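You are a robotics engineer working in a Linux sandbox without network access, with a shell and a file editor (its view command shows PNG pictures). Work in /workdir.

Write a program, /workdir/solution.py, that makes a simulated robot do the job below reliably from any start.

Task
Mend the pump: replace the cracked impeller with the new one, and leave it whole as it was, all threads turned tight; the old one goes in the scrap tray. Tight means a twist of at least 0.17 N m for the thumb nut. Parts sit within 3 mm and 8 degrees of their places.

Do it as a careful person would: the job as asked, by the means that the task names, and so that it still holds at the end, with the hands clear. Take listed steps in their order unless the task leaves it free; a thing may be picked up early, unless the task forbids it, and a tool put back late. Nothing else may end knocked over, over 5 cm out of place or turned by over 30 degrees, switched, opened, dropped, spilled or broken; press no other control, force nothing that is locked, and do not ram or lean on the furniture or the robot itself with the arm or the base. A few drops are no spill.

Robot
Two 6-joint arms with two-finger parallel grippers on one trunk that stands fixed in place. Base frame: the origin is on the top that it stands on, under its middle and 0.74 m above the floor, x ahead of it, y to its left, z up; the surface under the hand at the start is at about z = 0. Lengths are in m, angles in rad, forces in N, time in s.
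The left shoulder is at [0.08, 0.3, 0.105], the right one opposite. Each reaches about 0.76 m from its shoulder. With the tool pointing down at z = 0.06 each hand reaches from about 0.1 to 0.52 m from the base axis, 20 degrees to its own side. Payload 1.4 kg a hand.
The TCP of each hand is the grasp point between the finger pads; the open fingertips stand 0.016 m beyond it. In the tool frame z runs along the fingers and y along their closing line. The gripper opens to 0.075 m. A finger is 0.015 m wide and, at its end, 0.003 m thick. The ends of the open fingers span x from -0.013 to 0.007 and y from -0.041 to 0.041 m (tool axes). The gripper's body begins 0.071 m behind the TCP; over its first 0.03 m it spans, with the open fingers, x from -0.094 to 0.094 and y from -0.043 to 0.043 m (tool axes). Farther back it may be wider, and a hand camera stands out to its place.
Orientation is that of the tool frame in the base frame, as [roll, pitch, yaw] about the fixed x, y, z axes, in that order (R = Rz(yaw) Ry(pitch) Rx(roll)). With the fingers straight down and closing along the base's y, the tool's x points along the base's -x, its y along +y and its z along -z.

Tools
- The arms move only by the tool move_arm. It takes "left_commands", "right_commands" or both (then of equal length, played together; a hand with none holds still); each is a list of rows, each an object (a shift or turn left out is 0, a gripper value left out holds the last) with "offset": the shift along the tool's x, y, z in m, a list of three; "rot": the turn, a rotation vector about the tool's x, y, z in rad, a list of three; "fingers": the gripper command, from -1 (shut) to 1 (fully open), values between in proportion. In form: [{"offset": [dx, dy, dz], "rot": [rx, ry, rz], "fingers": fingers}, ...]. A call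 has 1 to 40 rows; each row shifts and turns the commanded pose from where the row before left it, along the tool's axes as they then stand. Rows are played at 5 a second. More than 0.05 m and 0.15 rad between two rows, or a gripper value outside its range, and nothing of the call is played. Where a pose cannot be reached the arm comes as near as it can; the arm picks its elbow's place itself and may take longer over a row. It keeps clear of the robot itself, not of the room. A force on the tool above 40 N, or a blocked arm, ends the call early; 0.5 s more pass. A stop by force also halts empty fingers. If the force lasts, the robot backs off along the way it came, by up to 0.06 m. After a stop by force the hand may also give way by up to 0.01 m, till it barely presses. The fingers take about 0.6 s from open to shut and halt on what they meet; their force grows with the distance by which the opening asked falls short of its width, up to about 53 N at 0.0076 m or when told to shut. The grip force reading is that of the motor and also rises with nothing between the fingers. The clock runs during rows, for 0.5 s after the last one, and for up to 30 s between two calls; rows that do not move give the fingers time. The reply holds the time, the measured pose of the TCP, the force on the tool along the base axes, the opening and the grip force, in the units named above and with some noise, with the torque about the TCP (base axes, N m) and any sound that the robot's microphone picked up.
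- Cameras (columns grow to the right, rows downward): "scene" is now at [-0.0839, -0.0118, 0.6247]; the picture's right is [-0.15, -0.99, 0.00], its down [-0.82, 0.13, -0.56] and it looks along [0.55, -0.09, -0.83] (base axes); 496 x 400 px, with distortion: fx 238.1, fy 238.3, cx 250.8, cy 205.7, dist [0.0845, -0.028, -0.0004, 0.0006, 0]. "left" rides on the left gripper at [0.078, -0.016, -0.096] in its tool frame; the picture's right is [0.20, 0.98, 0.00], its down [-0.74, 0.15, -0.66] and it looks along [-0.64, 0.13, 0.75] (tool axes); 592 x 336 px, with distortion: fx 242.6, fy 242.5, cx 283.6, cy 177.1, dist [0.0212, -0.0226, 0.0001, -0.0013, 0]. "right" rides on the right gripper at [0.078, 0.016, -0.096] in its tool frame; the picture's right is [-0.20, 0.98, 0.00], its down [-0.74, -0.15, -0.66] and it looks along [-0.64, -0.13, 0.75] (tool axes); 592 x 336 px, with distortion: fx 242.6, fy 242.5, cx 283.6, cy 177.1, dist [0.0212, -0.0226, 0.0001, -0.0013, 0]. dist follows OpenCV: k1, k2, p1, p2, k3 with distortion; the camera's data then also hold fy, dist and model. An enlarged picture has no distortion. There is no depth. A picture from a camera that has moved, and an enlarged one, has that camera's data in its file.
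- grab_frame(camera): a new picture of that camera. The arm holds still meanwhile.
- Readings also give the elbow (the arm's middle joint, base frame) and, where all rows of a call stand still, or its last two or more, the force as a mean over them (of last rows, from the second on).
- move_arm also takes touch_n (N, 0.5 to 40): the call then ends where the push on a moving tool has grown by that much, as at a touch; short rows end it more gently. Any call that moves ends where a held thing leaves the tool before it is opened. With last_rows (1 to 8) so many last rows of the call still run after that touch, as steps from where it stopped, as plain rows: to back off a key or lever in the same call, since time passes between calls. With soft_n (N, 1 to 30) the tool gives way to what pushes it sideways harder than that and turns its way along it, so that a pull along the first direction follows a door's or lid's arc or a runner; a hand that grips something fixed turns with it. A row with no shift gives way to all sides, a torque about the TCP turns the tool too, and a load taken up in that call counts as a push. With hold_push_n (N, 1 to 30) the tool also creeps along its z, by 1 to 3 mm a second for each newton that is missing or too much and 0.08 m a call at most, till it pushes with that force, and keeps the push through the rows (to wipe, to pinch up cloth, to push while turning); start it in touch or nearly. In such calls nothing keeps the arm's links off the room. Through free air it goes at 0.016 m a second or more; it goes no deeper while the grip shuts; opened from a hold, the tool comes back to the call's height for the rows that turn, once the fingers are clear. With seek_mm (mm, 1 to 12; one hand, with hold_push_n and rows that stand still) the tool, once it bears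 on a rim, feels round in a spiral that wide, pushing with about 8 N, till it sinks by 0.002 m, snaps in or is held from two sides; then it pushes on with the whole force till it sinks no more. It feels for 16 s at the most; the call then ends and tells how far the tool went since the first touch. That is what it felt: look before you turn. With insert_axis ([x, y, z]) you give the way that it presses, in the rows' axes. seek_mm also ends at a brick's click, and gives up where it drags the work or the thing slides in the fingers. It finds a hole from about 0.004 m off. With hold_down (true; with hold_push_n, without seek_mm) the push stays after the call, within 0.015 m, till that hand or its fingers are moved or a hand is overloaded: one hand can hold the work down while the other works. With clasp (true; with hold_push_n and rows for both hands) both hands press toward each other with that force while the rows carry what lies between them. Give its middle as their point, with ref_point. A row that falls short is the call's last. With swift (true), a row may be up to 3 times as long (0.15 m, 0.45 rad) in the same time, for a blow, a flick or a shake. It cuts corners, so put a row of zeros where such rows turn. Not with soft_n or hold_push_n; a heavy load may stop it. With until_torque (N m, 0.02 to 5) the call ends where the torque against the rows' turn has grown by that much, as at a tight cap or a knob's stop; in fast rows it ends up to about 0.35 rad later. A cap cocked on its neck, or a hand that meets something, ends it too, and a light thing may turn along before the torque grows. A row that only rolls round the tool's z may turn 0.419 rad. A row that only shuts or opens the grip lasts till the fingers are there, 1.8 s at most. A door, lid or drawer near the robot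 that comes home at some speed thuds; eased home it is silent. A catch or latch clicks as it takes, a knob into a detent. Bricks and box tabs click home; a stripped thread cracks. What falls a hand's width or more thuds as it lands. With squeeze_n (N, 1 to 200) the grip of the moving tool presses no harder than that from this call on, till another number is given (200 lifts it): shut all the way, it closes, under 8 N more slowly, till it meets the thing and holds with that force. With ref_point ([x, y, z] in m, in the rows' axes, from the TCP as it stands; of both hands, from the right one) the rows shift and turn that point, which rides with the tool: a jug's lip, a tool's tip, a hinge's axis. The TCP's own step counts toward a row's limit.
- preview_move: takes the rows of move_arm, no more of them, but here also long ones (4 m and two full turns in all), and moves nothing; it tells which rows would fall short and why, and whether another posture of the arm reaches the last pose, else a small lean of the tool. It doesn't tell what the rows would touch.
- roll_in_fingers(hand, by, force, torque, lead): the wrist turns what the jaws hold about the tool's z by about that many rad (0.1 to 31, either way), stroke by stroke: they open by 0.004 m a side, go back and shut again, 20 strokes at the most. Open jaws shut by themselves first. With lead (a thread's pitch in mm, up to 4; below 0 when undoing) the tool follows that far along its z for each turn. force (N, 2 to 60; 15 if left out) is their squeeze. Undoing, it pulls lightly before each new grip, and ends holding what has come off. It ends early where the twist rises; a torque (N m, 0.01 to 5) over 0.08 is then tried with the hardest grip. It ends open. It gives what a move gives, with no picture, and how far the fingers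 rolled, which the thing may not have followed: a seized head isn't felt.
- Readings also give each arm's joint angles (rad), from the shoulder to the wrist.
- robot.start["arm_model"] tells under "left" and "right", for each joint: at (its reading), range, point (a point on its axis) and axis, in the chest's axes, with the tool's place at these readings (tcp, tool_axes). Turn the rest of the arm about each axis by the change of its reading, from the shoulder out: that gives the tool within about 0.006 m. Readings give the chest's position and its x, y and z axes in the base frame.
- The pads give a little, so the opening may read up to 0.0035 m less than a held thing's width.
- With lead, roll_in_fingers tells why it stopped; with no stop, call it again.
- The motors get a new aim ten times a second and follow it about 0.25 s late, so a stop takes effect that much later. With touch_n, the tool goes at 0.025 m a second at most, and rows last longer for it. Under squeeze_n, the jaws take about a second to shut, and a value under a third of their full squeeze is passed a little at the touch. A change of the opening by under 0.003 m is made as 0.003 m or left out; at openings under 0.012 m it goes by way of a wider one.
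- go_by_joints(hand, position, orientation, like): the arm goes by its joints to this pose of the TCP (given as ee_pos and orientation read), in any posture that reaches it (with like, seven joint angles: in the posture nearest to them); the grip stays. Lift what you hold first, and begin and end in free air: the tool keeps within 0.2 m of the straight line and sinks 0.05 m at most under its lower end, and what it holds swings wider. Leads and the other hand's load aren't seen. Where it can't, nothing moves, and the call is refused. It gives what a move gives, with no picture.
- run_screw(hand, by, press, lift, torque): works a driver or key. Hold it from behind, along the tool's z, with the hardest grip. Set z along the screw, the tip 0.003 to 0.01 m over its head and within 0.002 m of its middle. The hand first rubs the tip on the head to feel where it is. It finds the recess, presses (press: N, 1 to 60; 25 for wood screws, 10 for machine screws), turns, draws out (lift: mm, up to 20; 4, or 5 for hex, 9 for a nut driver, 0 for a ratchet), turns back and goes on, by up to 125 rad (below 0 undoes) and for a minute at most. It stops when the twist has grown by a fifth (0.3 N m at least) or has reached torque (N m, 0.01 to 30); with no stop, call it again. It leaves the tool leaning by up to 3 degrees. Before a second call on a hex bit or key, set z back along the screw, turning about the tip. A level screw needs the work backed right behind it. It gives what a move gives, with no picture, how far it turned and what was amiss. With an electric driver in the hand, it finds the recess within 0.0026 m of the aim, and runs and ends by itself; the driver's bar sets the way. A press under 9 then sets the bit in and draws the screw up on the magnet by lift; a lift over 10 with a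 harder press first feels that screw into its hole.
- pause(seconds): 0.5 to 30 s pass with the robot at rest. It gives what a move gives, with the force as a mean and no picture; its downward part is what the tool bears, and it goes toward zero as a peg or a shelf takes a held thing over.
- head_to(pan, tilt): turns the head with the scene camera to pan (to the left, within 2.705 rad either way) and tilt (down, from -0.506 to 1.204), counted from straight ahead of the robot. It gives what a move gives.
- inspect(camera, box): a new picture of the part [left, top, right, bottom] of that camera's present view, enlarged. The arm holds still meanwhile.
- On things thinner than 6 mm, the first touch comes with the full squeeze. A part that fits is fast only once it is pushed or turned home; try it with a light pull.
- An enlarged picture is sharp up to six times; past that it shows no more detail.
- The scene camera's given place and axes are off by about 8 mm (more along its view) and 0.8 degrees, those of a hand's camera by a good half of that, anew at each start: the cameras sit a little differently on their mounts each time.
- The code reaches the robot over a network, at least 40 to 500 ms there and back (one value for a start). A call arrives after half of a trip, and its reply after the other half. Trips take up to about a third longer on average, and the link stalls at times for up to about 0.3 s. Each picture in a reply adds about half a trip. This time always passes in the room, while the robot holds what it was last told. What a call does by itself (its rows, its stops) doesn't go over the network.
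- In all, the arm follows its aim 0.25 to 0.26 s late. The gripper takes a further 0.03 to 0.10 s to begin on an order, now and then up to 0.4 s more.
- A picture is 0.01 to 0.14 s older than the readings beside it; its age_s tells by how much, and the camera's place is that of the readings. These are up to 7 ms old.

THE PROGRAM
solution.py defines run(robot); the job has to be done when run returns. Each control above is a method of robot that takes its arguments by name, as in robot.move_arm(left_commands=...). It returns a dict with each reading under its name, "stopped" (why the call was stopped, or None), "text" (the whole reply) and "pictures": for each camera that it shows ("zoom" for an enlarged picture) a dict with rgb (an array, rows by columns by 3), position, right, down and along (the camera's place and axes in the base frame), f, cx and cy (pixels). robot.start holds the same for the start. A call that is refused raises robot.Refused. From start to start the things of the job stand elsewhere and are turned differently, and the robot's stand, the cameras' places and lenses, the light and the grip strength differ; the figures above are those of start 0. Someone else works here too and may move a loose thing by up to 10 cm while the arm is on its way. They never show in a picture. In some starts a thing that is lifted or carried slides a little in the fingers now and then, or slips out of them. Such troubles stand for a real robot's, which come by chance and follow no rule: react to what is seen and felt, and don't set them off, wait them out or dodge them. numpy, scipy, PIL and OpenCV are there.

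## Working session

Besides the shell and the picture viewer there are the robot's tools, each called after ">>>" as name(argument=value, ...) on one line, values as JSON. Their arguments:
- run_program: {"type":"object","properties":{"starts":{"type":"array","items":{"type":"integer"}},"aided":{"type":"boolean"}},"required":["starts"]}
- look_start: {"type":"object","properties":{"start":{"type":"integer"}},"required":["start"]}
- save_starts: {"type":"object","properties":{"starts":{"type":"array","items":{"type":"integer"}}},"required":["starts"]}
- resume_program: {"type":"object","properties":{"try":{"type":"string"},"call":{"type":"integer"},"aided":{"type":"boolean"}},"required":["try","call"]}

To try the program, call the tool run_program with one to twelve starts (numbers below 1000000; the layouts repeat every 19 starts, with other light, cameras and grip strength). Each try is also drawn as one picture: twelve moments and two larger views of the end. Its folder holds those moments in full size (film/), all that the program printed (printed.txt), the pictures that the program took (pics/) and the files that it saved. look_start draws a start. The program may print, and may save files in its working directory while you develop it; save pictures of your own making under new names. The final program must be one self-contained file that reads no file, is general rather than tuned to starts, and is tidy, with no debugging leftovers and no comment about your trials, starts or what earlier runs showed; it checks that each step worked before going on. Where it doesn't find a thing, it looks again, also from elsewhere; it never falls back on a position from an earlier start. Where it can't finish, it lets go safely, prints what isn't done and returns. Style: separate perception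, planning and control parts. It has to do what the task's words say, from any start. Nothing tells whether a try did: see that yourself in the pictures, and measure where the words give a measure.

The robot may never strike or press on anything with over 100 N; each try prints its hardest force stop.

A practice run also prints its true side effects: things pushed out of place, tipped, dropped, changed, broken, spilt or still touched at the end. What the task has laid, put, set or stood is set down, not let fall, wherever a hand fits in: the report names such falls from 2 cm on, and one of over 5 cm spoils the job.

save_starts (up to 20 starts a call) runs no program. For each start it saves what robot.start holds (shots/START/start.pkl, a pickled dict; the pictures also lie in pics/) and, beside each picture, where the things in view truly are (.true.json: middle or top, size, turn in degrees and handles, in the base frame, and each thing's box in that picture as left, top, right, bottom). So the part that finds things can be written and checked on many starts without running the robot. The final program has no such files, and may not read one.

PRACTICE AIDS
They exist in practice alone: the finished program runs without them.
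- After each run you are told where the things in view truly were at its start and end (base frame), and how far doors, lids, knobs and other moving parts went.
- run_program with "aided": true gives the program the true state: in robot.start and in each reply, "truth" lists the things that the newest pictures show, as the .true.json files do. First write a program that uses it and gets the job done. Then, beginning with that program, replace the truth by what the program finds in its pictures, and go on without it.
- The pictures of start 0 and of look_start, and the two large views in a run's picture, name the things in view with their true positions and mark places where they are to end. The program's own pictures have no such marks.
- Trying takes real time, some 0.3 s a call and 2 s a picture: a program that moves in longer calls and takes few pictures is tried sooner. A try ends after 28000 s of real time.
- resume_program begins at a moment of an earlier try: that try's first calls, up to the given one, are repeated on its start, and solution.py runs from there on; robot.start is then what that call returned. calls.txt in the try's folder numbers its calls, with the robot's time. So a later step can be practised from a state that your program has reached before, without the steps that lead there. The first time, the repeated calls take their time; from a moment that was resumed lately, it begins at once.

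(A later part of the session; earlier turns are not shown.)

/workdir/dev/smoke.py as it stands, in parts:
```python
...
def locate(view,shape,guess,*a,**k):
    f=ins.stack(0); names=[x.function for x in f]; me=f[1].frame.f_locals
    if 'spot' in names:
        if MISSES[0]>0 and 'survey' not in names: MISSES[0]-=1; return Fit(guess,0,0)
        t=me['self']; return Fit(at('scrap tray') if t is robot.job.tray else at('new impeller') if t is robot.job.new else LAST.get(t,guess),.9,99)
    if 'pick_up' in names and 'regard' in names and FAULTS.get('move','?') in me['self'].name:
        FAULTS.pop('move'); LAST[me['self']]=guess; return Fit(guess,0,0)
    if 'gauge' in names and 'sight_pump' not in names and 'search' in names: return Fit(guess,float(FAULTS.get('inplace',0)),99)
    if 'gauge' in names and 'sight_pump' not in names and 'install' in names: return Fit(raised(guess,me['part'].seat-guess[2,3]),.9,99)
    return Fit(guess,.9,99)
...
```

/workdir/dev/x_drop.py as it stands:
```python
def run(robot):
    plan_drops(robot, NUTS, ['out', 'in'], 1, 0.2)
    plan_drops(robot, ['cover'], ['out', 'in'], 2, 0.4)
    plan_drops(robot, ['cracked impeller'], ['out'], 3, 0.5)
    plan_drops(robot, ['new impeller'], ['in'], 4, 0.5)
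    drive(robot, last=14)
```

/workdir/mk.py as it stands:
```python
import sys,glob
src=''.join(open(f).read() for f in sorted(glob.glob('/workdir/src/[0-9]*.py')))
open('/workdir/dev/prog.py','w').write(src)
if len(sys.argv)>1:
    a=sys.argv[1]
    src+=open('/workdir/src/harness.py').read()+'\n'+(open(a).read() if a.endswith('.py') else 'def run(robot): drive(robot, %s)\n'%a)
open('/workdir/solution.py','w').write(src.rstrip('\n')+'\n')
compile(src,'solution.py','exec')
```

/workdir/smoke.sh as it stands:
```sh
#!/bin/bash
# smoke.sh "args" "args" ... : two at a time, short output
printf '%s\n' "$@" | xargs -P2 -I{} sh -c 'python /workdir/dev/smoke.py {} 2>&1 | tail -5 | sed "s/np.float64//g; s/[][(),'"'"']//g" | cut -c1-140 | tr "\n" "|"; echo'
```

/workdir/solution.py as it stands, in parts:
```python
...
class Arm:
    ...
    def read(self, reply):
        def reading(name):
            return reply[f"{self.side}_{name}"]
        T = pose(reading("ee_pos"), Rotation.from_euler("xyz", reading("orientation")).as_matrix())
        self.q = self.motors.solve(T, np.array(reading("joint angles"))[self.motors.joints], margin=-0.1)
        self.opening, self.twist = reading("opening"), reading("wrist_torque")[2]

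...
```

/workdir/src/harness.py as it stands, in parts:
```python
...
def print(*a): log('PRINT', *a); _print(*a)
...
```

```bash
cd /workdir && sed -i 's/LAST.get(t,guess),.9,99)/LAST.get(t,guess),.9,99,.9)/' dev/smoke.py && python mk.py && python dev/lint.py && ./smoke.sh '0' '7 drop=cover inplace=1' '5 move=new miss=9' '3 drop=nut' '2 drop=cracked' '4 drop=nut miss=9999'; cp -r src src_052
```

```text
once: ['__add__']
2149 lines; >120: 0 >130: 0 max 120
The pump is mended.|0 calls 363 31s clearance 0.0138 approach pick_up fetch lean 1.0 play glide move hover|
the cover slipped out of the fingers; trying again|The pump is mended.|7 calls 377 32s clearance 0.0139 approach pick_up fetch lean 1.2 play glide move hover|
the new impeller is no longer where it stood; trying again|The pump is mended.|5 calls 373 36s clearance 0.0138 approach pick_up fetch lean 1.2 play glide move hover|
the thumb nut 1 slipped out of the fingers; trying again|The pump is mended.|3 calls 359 38s clearance 0.0049 approach pick_up fetch lean 1.3 play glide move hover|
the thumb nut 1 slipped out of the fingers; trying again|Stopped: the thumb nut 1 cannot be found. Not done: take off thumb nut 1; take off thumb nut 2; take off thumb nut 3; take off the cover; pu|4 calls 62 7s clearance 0.0144 lookouts best_sighting search lean 0.2 play move_fingers shut close_on|
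the cracked impeller slipped out of the fingers; trying again|The pump is mended.|2 calls 376 38s clearance -0.0088 carry_over scrap_old carry_out lean 45.8 play move_fingers shut close_on|
```

```bash
cd /workdir && python mk.py dev/x_drop.py
```

```text
(no output)
```

>>> run_program(starts=[174,175,170,177,178], aided=true)

```text
start 174: the program ran to its end; ended at 685 s after 385 calls; force stops 0; side effects: none; picture: runs/052_start174/film.png
truly, at the start (base frame, m): new impeller middle [0.23, 0.26, 0.019], turned -157.0 degrees; pump cover middle [0.23, 0.052, 0.085], turned -90.0 degrees; thumb nut middle [0.271, 0.052, 0.084], turned -90.0 degrees; thumb nut middle [0.209, 0.088, 0.084], turned -90.0 degrees; thumb nut middle [0.21, 0.016, 0.084], turned -90.0 degrees; scrap top [0.251, -0.146, 0.004], turned -105.0 degrees; scrap tray middle [0.251, -0.146, 0.014], turned -105.0 degrees; pump leaflet middle [0.488, -0.061, 0.133], turned -102.0 degrees
truly, at the end (base frame, m): new impeller middle [0.125, 0.259, 0.019], turned -77.0 degrees; pump cover middle [0.353, 0.188, 0.013], turned -55.0 degrees; thumb nut middle [0.354, 0.056, 0.008], turned 121.0 degrees; thumb nut middle [0.282, 0.195, 0.008], turned -50.0 degrees; thumb nut middle [0.34, 0.117, 0.008], turned -49.0 degrees; cracked impeller middle [0.248, -0.175, 0.023], turned 121.0 degrees; scrap top [0.249, -0.174, 0.004], turned -99.0 degrees; scrap tray middle [0.249, -0.174, 0.014], turned -99.0 degrees; pump leaflet middle [0.488, -0.061, 0.133], turned -102.0 degrees
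the thumb nut 2 slipped out of the fingers; trying again
the cover slipped out of the fingers; trying again
the cracked impeller slipped out of the fingers; trying again
the new impeller slipped out of the fingers; trying again
step 6 it = _best(s, *a); log('FOUND', *fit.by, '%.2f' % fit.support, posed(fit.pose)); return fit
  File "solution.py", line 1644, in best_sighting
    raise Trouble(f"the {thing.name} cannot be found")
<run_path>.Trouble: the new impeller cannot be found

start 175: the program ran to its end; ended at 1686 s after 1030 calls; force stops 1, the hardest at 40 N; side effects: none; picture: runs/052_start175/film.png
truly, at the start (base frame, m): new impeller middle [0.166, 0.135, 0.019], turned 4.0 degrees; pump cover middle [0.28, 0.052, 0.085], turned -90.0 degrees; thumb nut middle [0.321, 0.052, 0.084], turned -90.0 degrees; thumb nut middle [0.259, 0.088, 0.084], turned -90.0 degrees; thumb nut middle [0.26, 0.016, 0.084], turned -90.0 degrees; scrap top [0.16, -0.083, 0.004], turned -127.0 degrees; pump leaflet middle [0.494, -0.005, 0.133], turned -78.0 degrees; scrap tray middle [0.16, -0.083, 0.014], turned -127.0 degrees
truly, at the end (base frame, m): new impeller middle [0.166, 0.135, 0.019], turned 4.0 degrees; pump cover middle [0.28, 0.052, 0.085], turned -90.0 degrees; thumb nut middle [0.271, 0.053, 0.105], turned -17.0 degrees; thumb nut middle [0.259, 0.088, 0.084], turned -90.0 degrees; thumb nut middle [0.26, 0.016, 0.084], turned -90.0 degrees; scrap top [0.145, -0.078, 0.004], turned -126.0 degrees; scrap tray middle [0.145, -0.078, 0.014], turned -126.0 degrees; pump leaflet middle [0.494, -0.005, 0.133], turned -78.0 degrees
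the thumb nut 1 slipped out of the fingers; trying again
the thumb nut 1 is no longer where it stood; trying again
the thumb nut 1 is no longer where it stood; trying again
the thumb nut 1 is no longer where it stood; trying again
the thumb nut 1 is no longer where it stood; trying again
the thumb nut 1 is no longer where it stood; trying again
the right arm is blocked; trying again
step 1   File "solution.py", line 1729, in pick_up
    goal = self.approach(arm, part, extra)
  File "solution.py", line 1722, in approach
    raise Lost(part, arm, "is no longer where it stood")
<run_path>.Lost: the thumb nut 1 is no longer where it stood

start 170: the program ran to its end; ended at 1558 s after 891 calls; force stops 0; side effects: ip scrap is still touched; picture: runs/052_start170/film.png
truly, at the start (base frame, m): new impeller middle [0.206, 0.244, 0.019], turned -118.0 degrees; pump cover middle [0.33, 0.052, 0.085], turned -90.0 degrees; thumb nut middle [0.371, 0.052, 0.084], turned -90.0 degrees; thumb nut middle [0.309, 0.088, 0.084], turned -90.0 degrees; thumb nut middle [0.31, 0.016, 0.084], turned -90.0 degrees; scrap top [0.29, -0.127, 0.004], turned -117.0 degrees; pump leaflet middle [0.515, 0.11, 0.133], turned -88.0 degrees; scrap tray middle [0.29, -0.127, 0.014], turned -117.0 degrees
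truly, at the end (base frame, m): pump cover middle [0.329, 0.052, 0.085], turned -90.0 degrees; thumb nut middle [0.06, -0.009, 0.01], turned 174.0 degrees; thumb nut middle [0.219, 0.099, 0.008], turned -132.0 degrees; thumb nut middle [0.217, -0.019, 0.008], turned -100.0 degrees; cracked impeller middle [0.282, 0.189, 0.031], turned 0.0 degrees; scrap top [0.268, 0.165, 0.015], turned -67.0 degrees; scrap tray middle [0.268, 0.167, 0.025], turned -67.0 degrees; pump leaflet middle [0.515, 0.11, 0.133], turned -88.0 degrees
the cracked impeller slipped out of the fingers; trying again
the thumb nut 1 slipped out of the fingers; trying again
the thumb nut 1 is no longer where it stood; trying again
the thumb nut 1 could not be picked up; trying again
the thumb nut 1 is no longer where it stood; trying again
the thumb nut 1 is no longer where it stood; trying again
the thumb nut 1 does not stand where it was put; trying again
the thumb nut 1 is no longer where it stood; trying again
step 8   File "solution.py", line 1729, in pick_up
    goal = self.approach(arm, part, extra)
  File "solution.py", line 1722, in approach
    raise Lost(part, arm, "is no longer where it stood")
<run_path>.Lost: the thumb nut 1 is no longer where it stood

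start 177: the program ran to its end; ended at 1110 s after 660 calls; force stops 0; side effects: none; picture: runs/052_start177/film.png
truly, at the start (base frame, m): new impeller middle [0.22, 0.118, 0.019], turned -64.0 degrees; pump cover middle [0.33, 0.002, 0.085], turned -90.0 degrees; thumb nut middle [0.371, 0.002, 0.084], turned -90.0 degrees; thumb nut middle [0.309, 0.038, 0.084], turned -90.0 degrees; thumb nut middle [0.31, -0.034, 0.084], turned -90.0 degrees; scrap top [0.271, -0.19, 0.004], turned -59.0 degrees; scrap tray middle [0.271, -0.19, 0.014], turned -59.0 degrees; pump leaflet middle [0.566, 0.015, 0.133], turned -99.0 degrees
truly, at the end (base frame, m): pump cover middle [0.33, 0.002, 0.085], turned 150.0 degrees; thumb nut middle [0.371, 0.002, 0.084], turned 20.0 degrees; thumb nut middle [0.309, 0.038, 0.084], turned 7.0 degrees; thumb nut middle [0.31, -0.034, 0.084], turned 13.0 degrees; cracked impeller middle [0.273, -0.19, 0.023], turned 162.0 degrees; scrap top [0.271, -0.19, 0.004], turned -59.0 degrees; scrap tray middle [0.271, -0.19, 0.014], turned -59.0 degrees; pump leaflet middle [0.566, 0.015, 0.133], turned -99.0 degrees
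the thumb nut 3 slipped out of the fingers; trying again
the cover slipped out of the fingers; trying again
the new impeller slipped out of the fingers; trying again

start 178: the program ran to its end; ended at 1701 s after 734 calls; force stops 0; side effects: none; picture: runs/052_start178/film.png
truly, at the start (base frame, m): new impeller middle [0.34, 0.152, 0.019], turned -116.0 degrees; pump cover middle [0.28, -0.048, 0.085], turned -90.0 degrees; thumb nut middle [0.321, -0.048, 0.084], turned -90.0 degrees; thumb nut middle [0.259, -0.012, 0.084], turned -90.0 degrees; thumb nut middle [0.26, -0.084, 0.084], turned -90.0 degrees; scrap top [0.28, -0.272, 0.004], turned -99.0 degrees; scrap tray middle [0.28, -0.272, 0.014], turned -99.0 degrees; pump leaflet middle [0.485, -0.172, 0.133], turned -100.0 degrees
truly, at the end (base frame, m): new impeller middle [0.28, -0.048, 0.07], turned -30.0 degrees; pump cover middle [0.28, -0.048, 0.085], turned -91.0 degrees; thumb nut middle [0.321, -0.048, 0.084], turned -62.0 degrees; thumb nut middle [0.259, -0.012, 0.084], turned 5.0 degrees; thumb nut middle [0.26, -0.084, 0.084], turned 10.0 degrees; cracked impeller middle [0.303, -0.277, 0.022], turned -152.0 degrees; scrap top [0.281, -0.273, 0.004], turned -100.0 degrees; scrap tray middle [0.281, -0.273, 0.014], turned -100.0 degrees; pump leaflet middle [0.485, -0.172, 0.133], turned -100.0 degrees
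the thumb nut 3 slipped out of the fingers; trying again
the cover slipped out of the fingers; trying again
the cracked impeller slipped out of the fingers; trying again
the thumb nut 1 slipped out of the fingers; trying again
```

```bash
cd /workdir && python mk.py && cp solution.py dev/final_053.py && grep -c "harness\|pickle" solution.py
```

```text
0
```

>>> run_program(starts=[201,202,203,204,205,206,207,208,209,210,211,212])

```text
start 201: the program ran to its end; ended at 921 s after 546 calls; force stops 0; side effects: none; picture: runs/053_start201/film.png
truly, at the start (base frame, m): new impeller middle [0.176, -0.084, 0.019], turned 94.0 degrees; pump cover middle [0.28, 0.002, 0.085], turned -90.0 degrees; thumb nut middle [0.321, 0.002, 0.084], turned -90.0 degrees; thumb nut middle [0.259, 0.038, 0.084], turned -90.0 degrees; thumb nut middle [0.26, -0.034, 0.084], turned -90.0 degrees; scrap top [0.265, -0.207, 0.004], turned -97.0 degrees; scrap tray middle [0.265, -0.207, 0.014], turned -97.0 degrees; pump leaflet middle [0.512, 0.056, 0.133], turned -70.0 degrees
truly, at the end (base frame, m): pump cover middle [0.28, 0.003, 0.085], turned -90.0 degrees; thumb nut middle [0.321, 0.002, 0.084], turned 12.0 degrees; thumb nut middle [0.26, 0.038, 0.084], turned 9.0 degrees; thumb nut middle [0.26, -0.034, 0.084], turned 16.0 degrees; cracked impeller middle [0.265, -0.208, 0.023], turned -163.0 degrees; scrap top [0.265, -0.207, 0.004], turned -97.0 degrees; scrap tray middle [0.265, -0.207, 0.014], turned -97.0 degrees; pump leaflet middle [0.512, 0.056, 0.133], turned -70.0 degrees
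The pump is mended.

start 202: the program ran to its end; ended at 1048 s after 599 calls; force stops 0; side effects: none; picture: runs/053_start202/film.png
truly, at the start (base frame, m): new impeller middle [0.232, 0.062, 0.019], turned 178.0 degrees; pump cover middle [0.23, -0.098, 0.085], turned -90.0 degrees; thumb nut middle [0.271, -0.098, 0.084], turned -90.0 degrees; thumb nut middle [0.209, -0.062, 0.084], turned -90.0 degrees; thumb nut middle [0.21, -0.134, 0.084], turned -90.0 degrees; scrap top [0.259, -0.335, 0.004], turned -74.0 degrees; scrap tray middle [0.259, -0.335, 0.014], turned -74.0 degrees; pump leaflet middle [0.468, -0.198, 0.133], turned -98.0 degrees
truly, at the end (base frame, m): pump cover middle [0.229, -0.098, 0.085], turned -90.0 degrees; thumb nut middle [0.271, -0.098, 0.084], turned -13.0 degrees; thumb nut middle [0.21, -0.062, 0.084], turned 7.0 degrees; thumb nut middle [0.21, -0.134, 0.084], turned 6.0 degrees; cracked impeller middle [0.259, -0.335, 0.023], turned -149.0 degrees; scrap top [0.259, -0.335, 0.004], turned -74.0 degrees; scrap tray middle [0.259, -0.335, 0.014], turned -74.0 degrees; pump leaflet middle [0.468, -0.198, 0.133], turned -98.0 degrees
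The pump is mended.

start 203: the program ran to its end; ended at 1065 s after 675 calls; force stops 0; side effects: none; picture: runs/053_start203/film.png
truly, at the start (base frame, m): new impeller middle [0.197, 0.198, 0.019], turned -48.0 degrees; pump cover middle [0.33, -0.048, 0.085], turned -90.0 degrees; thumb nut middle [0.371, -0.048, 0.084], turned -90.0 degrees; thumb nut middle [0.309, -0.012, 0.084], turned -90.0 degrees; thumb nut middle [0.31, -0.084, 0.084], turned -90.0 degrees; scrap top [0.305, -0.292, 0.004], turned -118.0 degrees; scrap tray middle [0.305, -0.292, 0.014], turned -118.0 degrees; pump leaflet middle [0.561, -0.084, 0.133], turned -100.0 degrees
truly, at the end (base frame, m): pump cover middle [0.33, -0.049, 0.085], turned -90.0 degrees; thumb nut middle [0.371, -0.048, 0.084], turned -107.0 degrees; thumb nut middle [0.31, -0.012, 0.084], turned -4.0 degrees; thumb nut middle [0.31, -0.084, 0.084], turned 12.0 degrees; cracked impeller middle [0.306, -0.292, 0.023], turned -66.0 degrees; scrap top [0.305, -0.292, 0.004], turned -118.0 degrees; scrap tray middle [0.305, -0.292, 0.014], turned -118.0 degrees; pump leaflet middle [0.561, -0.084, 0.133], turned -100.0 degrees
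The pump is mended.

start 204: the program ran to its end; ended at 943 s after 560 calls; force stops 0; side effects: none; picture: runs/053_start204/film.png
truly, at the start (base frame, m): new impeller middle [0.251, 0.176, 0.019], turned 28.0 degrees; pump cover middle [0.33, -0.048, 0.085], turned -90.0 degrees; thumb nut middle [0.371, -0.048, 0.084], turned -90.0 degrees; thumb nut middle [0.309, -0.012, 0.084], turned -90.0 degrees; thumb nut middle [0.31, -0.084, 0.084], turned -90.0 degrees; scrap top [0.24, -0.238, 0.004], turned -102.0 degrees; scrap tray middle [0.24, -0.238, 0.014], turned -102.0 degrees; pump leaflet middle [0.532, 0.06, 0.133], turned -90.0 degrees
truly, at the end (base frame, m): pump cover middle [0.33, -0.048, 0.085], turned -91.0 degrees; thumb nut middle [0.371, -0.048, 0.084], turned 6.0 degrees; thumb nut middle [0.31, -0.012, 0.084], turned 7.0 degrees; thumb nut middle [0.31, -0.084, 0.084], turned 10.0 degrees; cracked impeller middle [0.241, -0.239, 0.023], turned 159.0 degrees; scrap top [0.24, -0.238, 0.004], turned -102.0 degrees; scrap tray middle [0.24, -0.238, 0.014], turned -102.0 degrees; pump leaflet middle [0.532, 0.06, 0.133], turned -90.0 degrees
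The pump is mended.

start 205: the program ran to its end; ended at 1082 s after 528 calls; force stops 0; side effects: none; picture: runs/053_start205/film.png
truly, at the start (base frame, m): new impeller middle [0.218, 0.215, 0.019], turned -125.0 degrees; pump cover middle [0.23, 0.052, 0.085], turned -90.0 degrees; thumb nut middle [0.271, 0.052, 0.084], turned -90.0 degrees; thumb nut middle [0.209, 0.088, 0.084], turned -90.0 degrees; thumb nut middle [0.21, 0.016, 0.084], turned -90.0 degrees; scrap top [0.164, -0.137, 0.004], turned -65.0 degrees; scrap tray middle [0.164, -0.137, 0.014], turned -65.0 degrees; pump leaflet middle [0.446, -0.077, 0.133], turned -101.0 degrees
truly, at the end (base frame, m): pump cover middle [0.23, 0.051, 0.085], turned -90.0 degrees; thumb nut middle [0.271, 0.052, 0.084], turned 10.0 degrees; thumb nut middle [0.21, 0.088, 0.084], turned -10.0 degrees; thumb nut middle [0.21, 0.016, 0.084], turned 0.0 degrees; cracked impeller middle [0.164, -0.138, 0.023], turned 133.0 degrees; scrap top [0.164, -0.137, 0.004], turned -65.0 degrees; scrap tray middle [0.164, -0.137, 0.014], turned -65.0 degrees; pump leaflet middle [0.446, -0.077, 0.133], turned -101.0 degrees
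The pump is mended.

start 206: the program ran to its end; ended at 1143 s after 555 calls; force stops 0; side effects: none; picture: runs/053_start206/film.png
truly, at the start (base frame, m): new impeller middle [0.382, -0.011, 0.019], turned -169.0 degrees; pump cover middle [0.28, 0.052, 0.085], turned -90.0 degrees; thumb nut middle [0.321, 0.052, 0.084], turned -90.0 degrees; thumb nut middle [0.259, 0.088, 0.084], turned -90.0 degrees; thumb nut middle [0.26, 0.016, 0.084], turned -90.0 degrees; scrap top [0.222, -0.123, 0.004], turned -93.0 degrees; scrap tray middle [0.222, -0.123, 0.014], turned -93.0 degrees; pump leaflet middle [0.535, 0.036, 0.133], turned -89.0 degrees
truly, at the end (base frame, m): new impeller middle [0.28, 0.052, 0.069], turned -150.0 degrees; pump cover middle [0.28, 0.053, 0.085], turned -90.0 degrees; thumb nut middle [0.321, 0.052, 0.084], turned 14.0 degrees; thumb nut middle [0.26, 0.088, 0.084], turned 15.0 degrees; thumb nut middle [0.26, 0.016, 0.084], turned 16.0 degrees; cracked impeller middle [0.222, -0.122, 0.023], turned 164.0 degrees; scrap top [0.222, -0.123, 0.004], turned -93.0 degrees; scrap tray middle [0.222, -0.123, 0.014], turned -93.0 degrees; pump leaflet middle [0.535, 0.036, 0.133], turned -89.0 degrees
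The pump is mended.

start 207: the program ran to its end; ended at 1035 s after 642 calls; force stops 0; side effects: none; picture: runs/053_start207/film.png
truly, at the start (base frame, m): new impeller middle [0.158, 0.083, 0.019], turned 84.0 degrees; pump cover middle [0.28, -0.048, 0.085], turned -90.0 degrees; thumb nut middle [0.321, -0.048, 0.084], turned -90.0 degrees; thumb nut middle [0.259, -0.012, 0.084], turned -90.0 degrees; thumb nut middle [0.26, -0.084, 0.084], turned -90.0 degrees; scrap top [0.341, -0.275, 0.004], turned -88.0 degrees; scrap tray middle [0.341, -0.275, 0.014], turned -88.0 degrees; pump leaflet middle [0.558, -0.069, 0.133], turned -91.0 degrees
truly, at the end (base frame, m): pump cover middle [0.281, -0.047, 0.085], turned -90.0 degrees; thumb nut middle [0.321, -0.048, 0.084], turned 19.0 degrees; thumb nut middle [0.259, -0.012, 0.084], turned 6.0 degrees; thumb nut middle [0.26, -0.084, 0.084], turned 16.0 degrees; cracked impeller middle [0.342, -0.275, 0.023], turned -133.0 degrees; scrap top [0.341, -0.275, 0.004], turned -88.0 degrees; scrap tray middle [0.341, -0.275, 0.014], turned -88.0 degrees; pump leaflet middle [0.558, -0.069, 0.133], turned -91.0 degrees
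the thumb nut 1 slipped out of the fingers; trying again
the cover slipped out of the fingers; trying again
The pump is mended.

start 208: the program ran to its end; ended at 1039 s after 559 calls; force stops 0; side effects: none; picture: runs/053_start208/film.png
truly, at the start (base frame, m): new impeller middle [0.206, 0.244, 0.019], turned -118.0 degrees; pump cover middle [0.33, 0.052, 0.085], turned -90.0 degrees; thumb nut middle [0.371, 0.052, 0.084], turned -90.0 degrees; thumb nut middle [0.309, 0.088, 0.084], turned -90.0 degrees; thumb nut middle [0.31, 0.016, 0.084], turned -90.0 degrees; scrap top [0.29, -0.127, 0.004], turned -117.0 degrees; pump leaflet middle [0.515, 0.11, 0.133], turned -88.0 degrees; scrap tray middle [0.29, -0.127, 0.014], turned -117.0 degrees
truly, at the end (base frame, m): pump cover middle [0.33, 0.052, 0.085], turned -91.0 degrees; thumb nut middle [0.371, 0.052, 0.084], turned 2.0 degrees; thumb nut middle [0.31, 0.088, 0.084], turned 8.0 degrees; thumb nut middle [0.31, 0.016, 0.084], turned 3.0 degrees; cracked impeller middle [0.291, -0.126, 0.023], turned -22.0 degrees; scrap top [0.29, -0.128, 0.004], turned -117.0 degrees; pump leaflet middle [0.515, 0.11, 0.133], turned -88.0 degrees; scrap tray middle [0.29, -0.128, 0.014], turned -117.0 degrees
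The pump is mended.

start 209: the program ran to its end; ended at 923 s after 556 calls; force stops 0; side effects: none; picture: runs/053_start209/film.png
truly, at the start (base frame, m): new impeller middle [0.19, 0.096, 0.019], turned 63.0 degrees; pump cover middle [0.33, -0.048, 0.085], turned -90.0 degrees; thumb nut middle [0.371, -0.048, 0.084], turned -90.0 degrees; thumb nut middle [0.309, -0.012, 0.084], turned -90.0 degrees; thumb nut middle [0.31, -0.084, 0.084], turned -90.0 degrees; scrap top [0.282, -0.261, 0.004], turned -67.0 degrees; scrap tray middle [0.282, -0.261, 0.014], turned -67.0 degrees; pump leaflet middle [0.601, -0.173, 0.133], turned -90.0 degrees
truly, at the end (base frame, m): pump cover middle [0.331, -0.048, 0.085], turned -90.0 degrees; thumb nut middle [0.371, -0.048, 0.084], turned 5.0 degrees; thumb nut middle [0.31, -0.012, 0.084], turned 13.0 degrees; thumb nut middle [0.309, -0.084, 0.084], turned 25.0 degrees; cracked impeller middle [0.283, -0.261, 0.023], turned -58.0 degrees; scrap top [0.282, -0.261, 0.004], turned -67.0 degrees; scrap tray middle [0.282, -0.261, 0.014], turned -67.0 degrees; pump leaflet middle [0.601, -0.173, 0.133], turned -90.0 degrees
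The pump is mended.

start 210: the program ran to its end; ended at 1167 s after 551 calls; force stops 0; side effects: none; picture: runs/053_start210/film.png
truly, at the start (base frame, m): new impeller middle [0.302, 0.117, 0.019], turned -180.0 degrees; pump cover middle [0.28, -0.048, 0.085], turned -90.0 degrees; thumb nut middle [0.321, -0.048, 0.084], turned -90.0 degrees; thumb nut middle [0.259, -0.012, 0.084], turned -90.0 degrees; thumb nut middle [0.26, -0.084, 0.084], turned -90.0 degrees; scrap top [0.192, -0.225, 0.004], turned -115.0 degrees; scrap tray middle [0.192, -0.225, 0.014], turned -115.0 degrees; pump leaflet middle [0.554, -0.077, 0.133], turned -98.0 degrees
truly, at the end (base frame, m): pump cover middle [0.281, -0.048, 0.085], turned -90.0 degrees; thumb nut middle [0.321, -0.048, 0.084], turned 9.0 degrees; thumb nut middle [0.26, -0.012, 0.084], turned 9.0 degrees; thumb nut middle [0.26, -0.084, 0.084], turned 51.0 degrees; cracked impeller middle [0.19, -0.225, 0.023], turned 174.0 degrees; scrap top [0.192, -0.225, 0.004], turned -115.0 degrees; scrap tray middle [0.192, -0.225, 0.014], turned -115.0 degrees; pump leaflet middle [0.554, -0.077, 0.133], turned -98.0 degrees
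The pump is mended.

start 211: the program ran to its end; ended at 958 s after 571 calls; force stops 0; side effects: none; picture: runs/053_start211/film.png
truly, at the start (base frame, m): new impeller middle [0.173, 0.142, 0.019], turned -7.0 degrees; pump cover middle [0.33, 0.052, 0.085], turned -90.0 degrees; thumb nut middle [0.371, 0.052, 0.084], turned -90.0 degrees; thumb nut middle [0.309, 0.088, 0.084], turned -90.0 degrees; thumb nut middle [0.31, 0.016, 0.084], turned -90.0 degrees; scrap top [0.28, -0.129, 0.004], turned -96.0 degrees; scrap tray middle [0.28, -0.129, 0.014], turned -96.0 degrees; pump leaflet middle [0.605, 0.144, 0.133], turned -91.0 degrees
truly, at the end (base frame, m): pump cover middle [0.331, 0.052, 0.085], turned -90.0 degrees; thumb nut middle [0.371, 0.052, 0.084], turned 1.0 degrees; thumb nut middle [0.31, 0.088, 0.084], turned 3.0 degrees; thumb nut middle [0.31, 0.016, 0.084], turned 14.0 degrees; cracked impeller middle [0.28, -0.129, 0.023], turned -45.0 degrees; scrap top [0.28, -0.129, 0.004], turned -96.0 degrees; scrap tray middle [0.28, -0.129, 0.014], turned -96.0 degrees; pump leaflet middle [0.605, 0.144, 0.133], turned -91.0 degrees
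the new impeller is no longer where it stood; trying again
The pump is mended.

start 212: the program ran to its end; ended at 1134 s after 561 calls; force stops 0; side effects: none; picture: runs/053_start212/film.png
truly, at the start (base frame, m): new impeller middle [0.23, 0.26, 0.019], turned -157.0 degrees; pump cover middle [0.23, 0.052, 0.085], turned -90.0 degrees; thumb nut middle [0.271, 0.052, 0.084], turned -90.0 degrees; thumb nut middle [0.209, 0.088, 0.084], turned -90.0 degrees; thumb nut middle [0.21, 0.016, 0.084], turned -90.0 degrees; scrap top [0.251, -0.146, 0.004], turned -105.0 degrees; scrap tray middle [0.251, -0.146, 0.014], turned -105.0 degrees; pump leaflet middle [0.488, -0.061, 0.133], turned -102.0 degrees
truly, at the end (base frame, m): pump cover middle [0.23, 0.052, 0.085], turned -90.0 degrees; thumb nut middle [0.271, 0.052, 0.084], turned 19.0 degrees; thumb nut middle [0.21, 0.088, 0.084], turned 9.0 degrees; thumb nut middle [0.21, 0.016, 0.084], turned 53.0 degrees; cracked impeller middle [0.251, -0.149, 0.023], turned -7.0 degrees; scrap top [0.251, -0.146, 0.004], turned -105.0 degrees; scrap tray middle [0.251, -0.146, 0.014], turned -105.0 degrees; pump leaflet middle [0.488, -0.061, 0.133], turned -102.0 degrees
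The pump is mended.
```

```bash
cd /workdir; cmp solution.py dev/final_053.py && cmp solution.py runs/053_start212/solution.py && echo "solution.py = the version run in 053"; for s in 170 175; do echo "== $s"; grep 'FOUND\|SEEN\|GRASP\|PRINT\|^!!\|T scrap' runs/052_start$s/log.txt | grep -v 'since the first' | awk '/nut 1 slipped/{f=1} f' | sed 's/; trying again//; s/the commanded pose.*//; s/^ *//' | awk '/^T scrap/{if(p)next; p=1; print; next} {p=0; print}' | cut -c1-110 | head -48; done
```

```text
solution.py = the version run in 053
== 170
PRINT the thumb nut 1 slipped out of the fingers
FOUND left 560 0.59 [285.6 43.6 94.8] lean 49 to -117
SEEN l False 572 0.28 [285.6 43.6 94.8] lean 49 to -117
PRINT the thumb nut 1 is no longer where it stood
FOUND right 701 0.56 [340.9 -99.3 13.5] lean 72 to 59
SEEN l True 719 0.40 [342.3 -94.0 1.9] lean 0 to 51
SEEN l True 726 0.44 [342.8 -98.1 8.8] lean 0 to -173
T scrap tray (0.272, -0.135, 0.014) -115.0 0
GRASP l False 0.0 [342.5 -95.8 29.4] lean 180 to 5
T scrap tray (0.272, -0.134, 0.014) -115.0 0
SEEN l True 733 0.53 [334.5 -121.3 14.3] lean 72 to 156
T scrap tray (0.273, -0.137, 0.014) -116.0 0
SEEN l True 740 hidden [334.5 -121.3 14.3] lean 72 to 156
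T scrap tray (0.274, -0.137, 0.014) -116.0 0
SEEN l True 740 0.39 [335.6 -109.7 13.7] lean 70 to -155
T scrap tray (0.28, -0.145, 0.014) -122.0 0
SEEN l True 747 0.46 [341.5 -98.4 25.6] lean 67 to -121
PRINT the thumb nut 1 could not be picked up
FOUND right 978 0.56 [277.6 -82.3 30.8] lean 71 to 149
SEEN r True 996 0.52 [244.5 -74.5 13.2] lean 67 to -30
SEEN r True 1003 0.50 [242.7 -75.2 11.9] lean 71 to -31
T scrap tray (0.279, -0.143, 0.014) -121.0 0
SEEN r True 1010 0.48 [263.9 -79.2 4.2] lean 73 to 60
SEEN r False 1017 0.38 [263.9 -79.2 4.2] lean 73 to 60
PRINT the thumb nut 1 is no longer where it stood
FOUND right 1170 0.61 [317.4 -148.4 5.2] lean 49 to -31
SEEN r True 1170 0.38 [317.4 -148.4 5.2] lean 49 to -31
SEEN r False 1177 0.33 [317.4 -148.4 5.2] lean 49 to -31
PRINT the thumb nut 1 is no longer where it stood
FOUND right 1312 0.60 [327.6 -123.6 10.1] lean 24 to 119
SEEN l True 1324 hidden [327.6 -123.6 10.1] lean 24 to 119
SEEN l True 1324 hidden [327.6 -123.6 10.1] lean 24 to 119
T scrap tray (0.271, -0.141, 0.014) -121.0 0
GRASP l False 0.0022 [321.5 -117.0 31.4] lean 141 to -47
SEEN l True 1324 hidden [327.6 -123.6 10.1] lean 24 to 119
SEEN l True 1324 hidden [327.6 -123.6 10.1] lean 24 to 119
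T scrap tray (0.266, -0.137, 0.014) -137.0 0
GRASP l False 0.0022 [319.4 -115.1 28.9] lean 142 to -47
SEEN l True 1324 0.46 [328.6 -135.6 8.1] lean 24 to 128
SEEN l True 1331 0.37 [328.6 -135.6 8.1] lean 24 to 128
T scrap tray (0.266, -0.146, 0.015) -131.0 1
GRASP l True 0.0138 [325.2 -127.0 29.3] lean 155 to -80
T scrap tray (0.262, -0.139, 0.019) -132.0 1
SEEN l False 1340 0.35 [280.2 221.0 0.0] lean 0 to -115
PRINT the thumb nut 1 does not stand where it was put
FOUND left 1379 0.59 [271.5 173.6 13.3] lean 52 to 95
SEEN l True 1493 0.48 [276.1 182.1 5.4] lean 74 to 23
T scrap tray (0.256, 0.155, 0.027) -79.0 12
== 175
PRINT the thumb nut 1 slipped out of the fingers
FOUND head 627 0.56 [115.4 -47.6 8.7] lean 72 to -37
SEEN l True 633 0.37 [115.4 -47.6 8.7] lean 72 to -37
T scrap tray (0.159, -0.083, 0.016) -127.0 2
SEEN l True 640 0.31 [115.4 -47.6 8.7] lean 72 to -37
T scrap tray (0.159, -0.082, 0.015) -127.0 2
SEEN l True 647 0.38 [115.4 -47.6 8.7] lean 72 to -37
SEEN l False 654 0.28 [115.4 -47.6 8.7] lean 72 to -37
PRINT the thumb nut 1 is no longer where it stood
FOUND right 975 0.57 [199.2 -73.4 25.1] lean 50 to 53
SEEN l True 999 0.48 [214.5 -43.1 13.5] lean 71 to -126
SEEN l False 1006 0.19 [214.5 -43.1 13.5] lean 71 to -126
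PRINT the thumb nut 1 is no longer where it stood
FOUND head 1777 0.56 [154.1 -126.6 12.7] lean 74 to -40
SEEN r False 1801 0.29 [154.1 -126.6 12.7] lean 74 to -40
PRINT the thumb nut 1 is no longer where it stood
FOUND head 1882 0.62 [79.8 -68.0 8.5] lean 70 to -34
SEEN r False 1948 0.21 [79.8 -68.0 8.5] lean 70 to -34
PRINT the thumb nut 1 is no longer where it stood
FOUND head 2857 0.57 [97.9 -42.3 8.9] lean 69 to -34
SEEN r False 2869 0.12 [97.9 -42.3 8.9] lean 69 to -34
PRINT the thumb nut 1 is no longer where it stood
FOUND head 3466 0.61 [123.0 -6.9 8.2] lean 70 to -37
SEEN r True 3484 0.28 [123.0 -6.9 8.2] lean 70 to -37
!! 1023 move_arm stopped in row 8 (right hand): the force on the tool passed its limit at 40 N (the readings a
PRINT the right arm is blocked
SEEN r False 3491 0.25 [123.0 -6.9 8.2] lean 70 to -37
```

View /workdir/runs/053_start207/film.png

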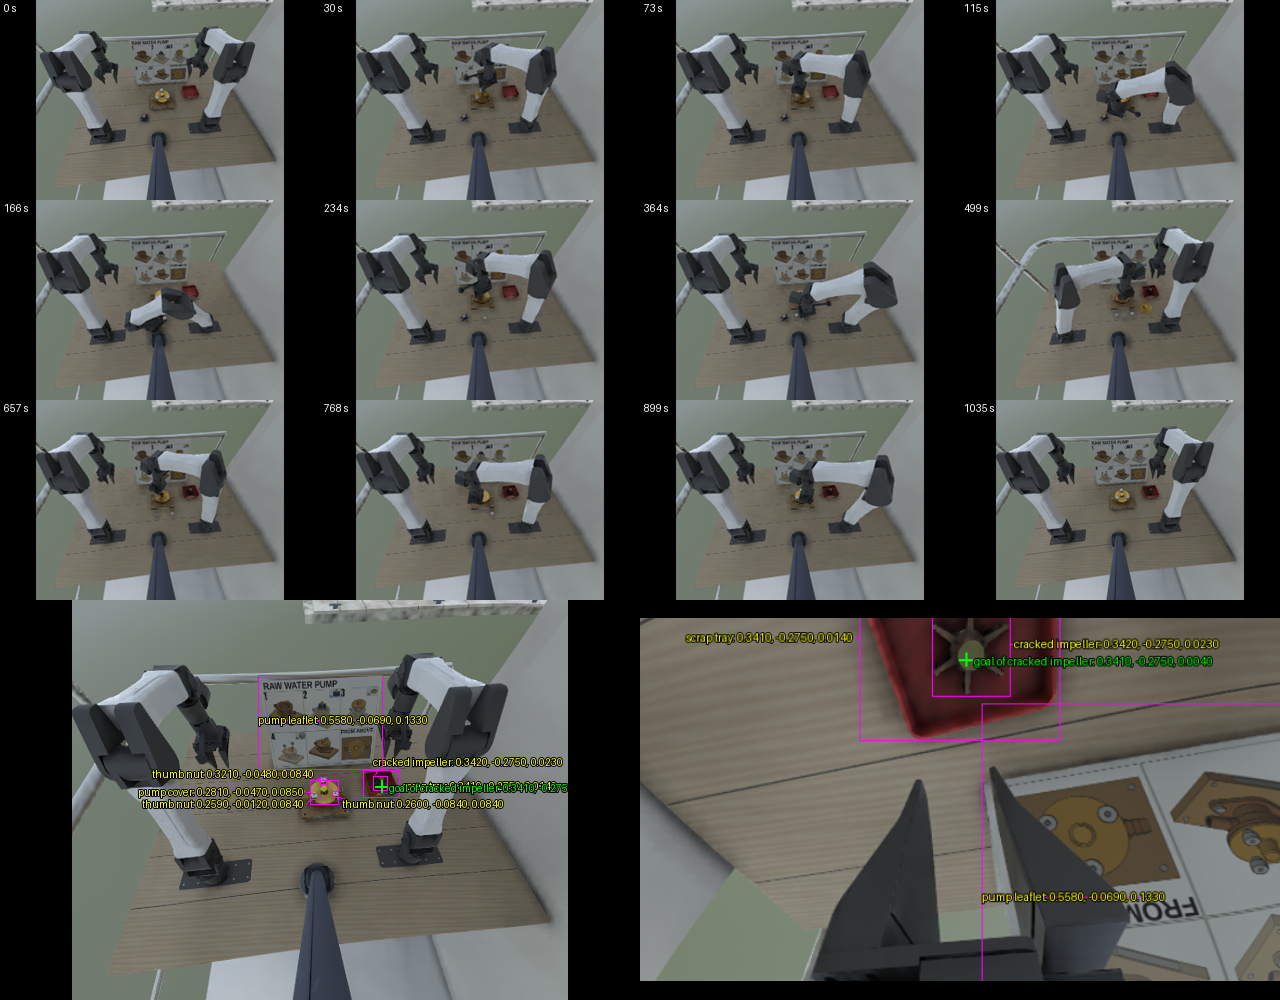

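```bash
cd /workdir && sed -n 1,22p solution.py; echo ...; grep -n -i 'open(\|pickle\|truth\|trial\|debug\|start [0-9]\|runs/\|/workdir\|print(' solution.py | cut -c1-140; python -c "import ast;ast.parse(open('solution.py').read());print('parses')"; cat runs/053_*/printed.txt | sort | uniq -c; cmp solution.py runs/053_start201/solution.py && echo unchanged
```

```text
"""Mend the pump: swap its cracked impeller for the new one and close it up tight again.

Perception fits edge models of the parts to the pictures. Planning chooses arms, grasps, resting
places and routes. Control drives the soft arms by their joints and calibrates them on the pump.
The job at the end strings the steps together and checks each of them.
"""
import contextlib
import copy
import itertools

import cv2
import numpy as np
from scipy.spatial.transform import Rotation

UP = np.array([0.0, 0.0, 1.0])


class Trouble(Exception):
    """A step could not be done."""


class Lost(Trouble):
...
2132:                print(f"{trouble}; trying again")
2143:            print(f"Stopped: {trouble}. Not done: {'; '.join(name for name, *_ in steps[k:])}.")
2148:    print("The pump is mended.")
parses
     12 The pump is mended.
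      1 the cover slipped out of the fingers; trying again
      1 the new impeller is no longer where it stood; trying again
      1 the thumb nut 1 slipped out of the fingers; trying again
unchanged
```

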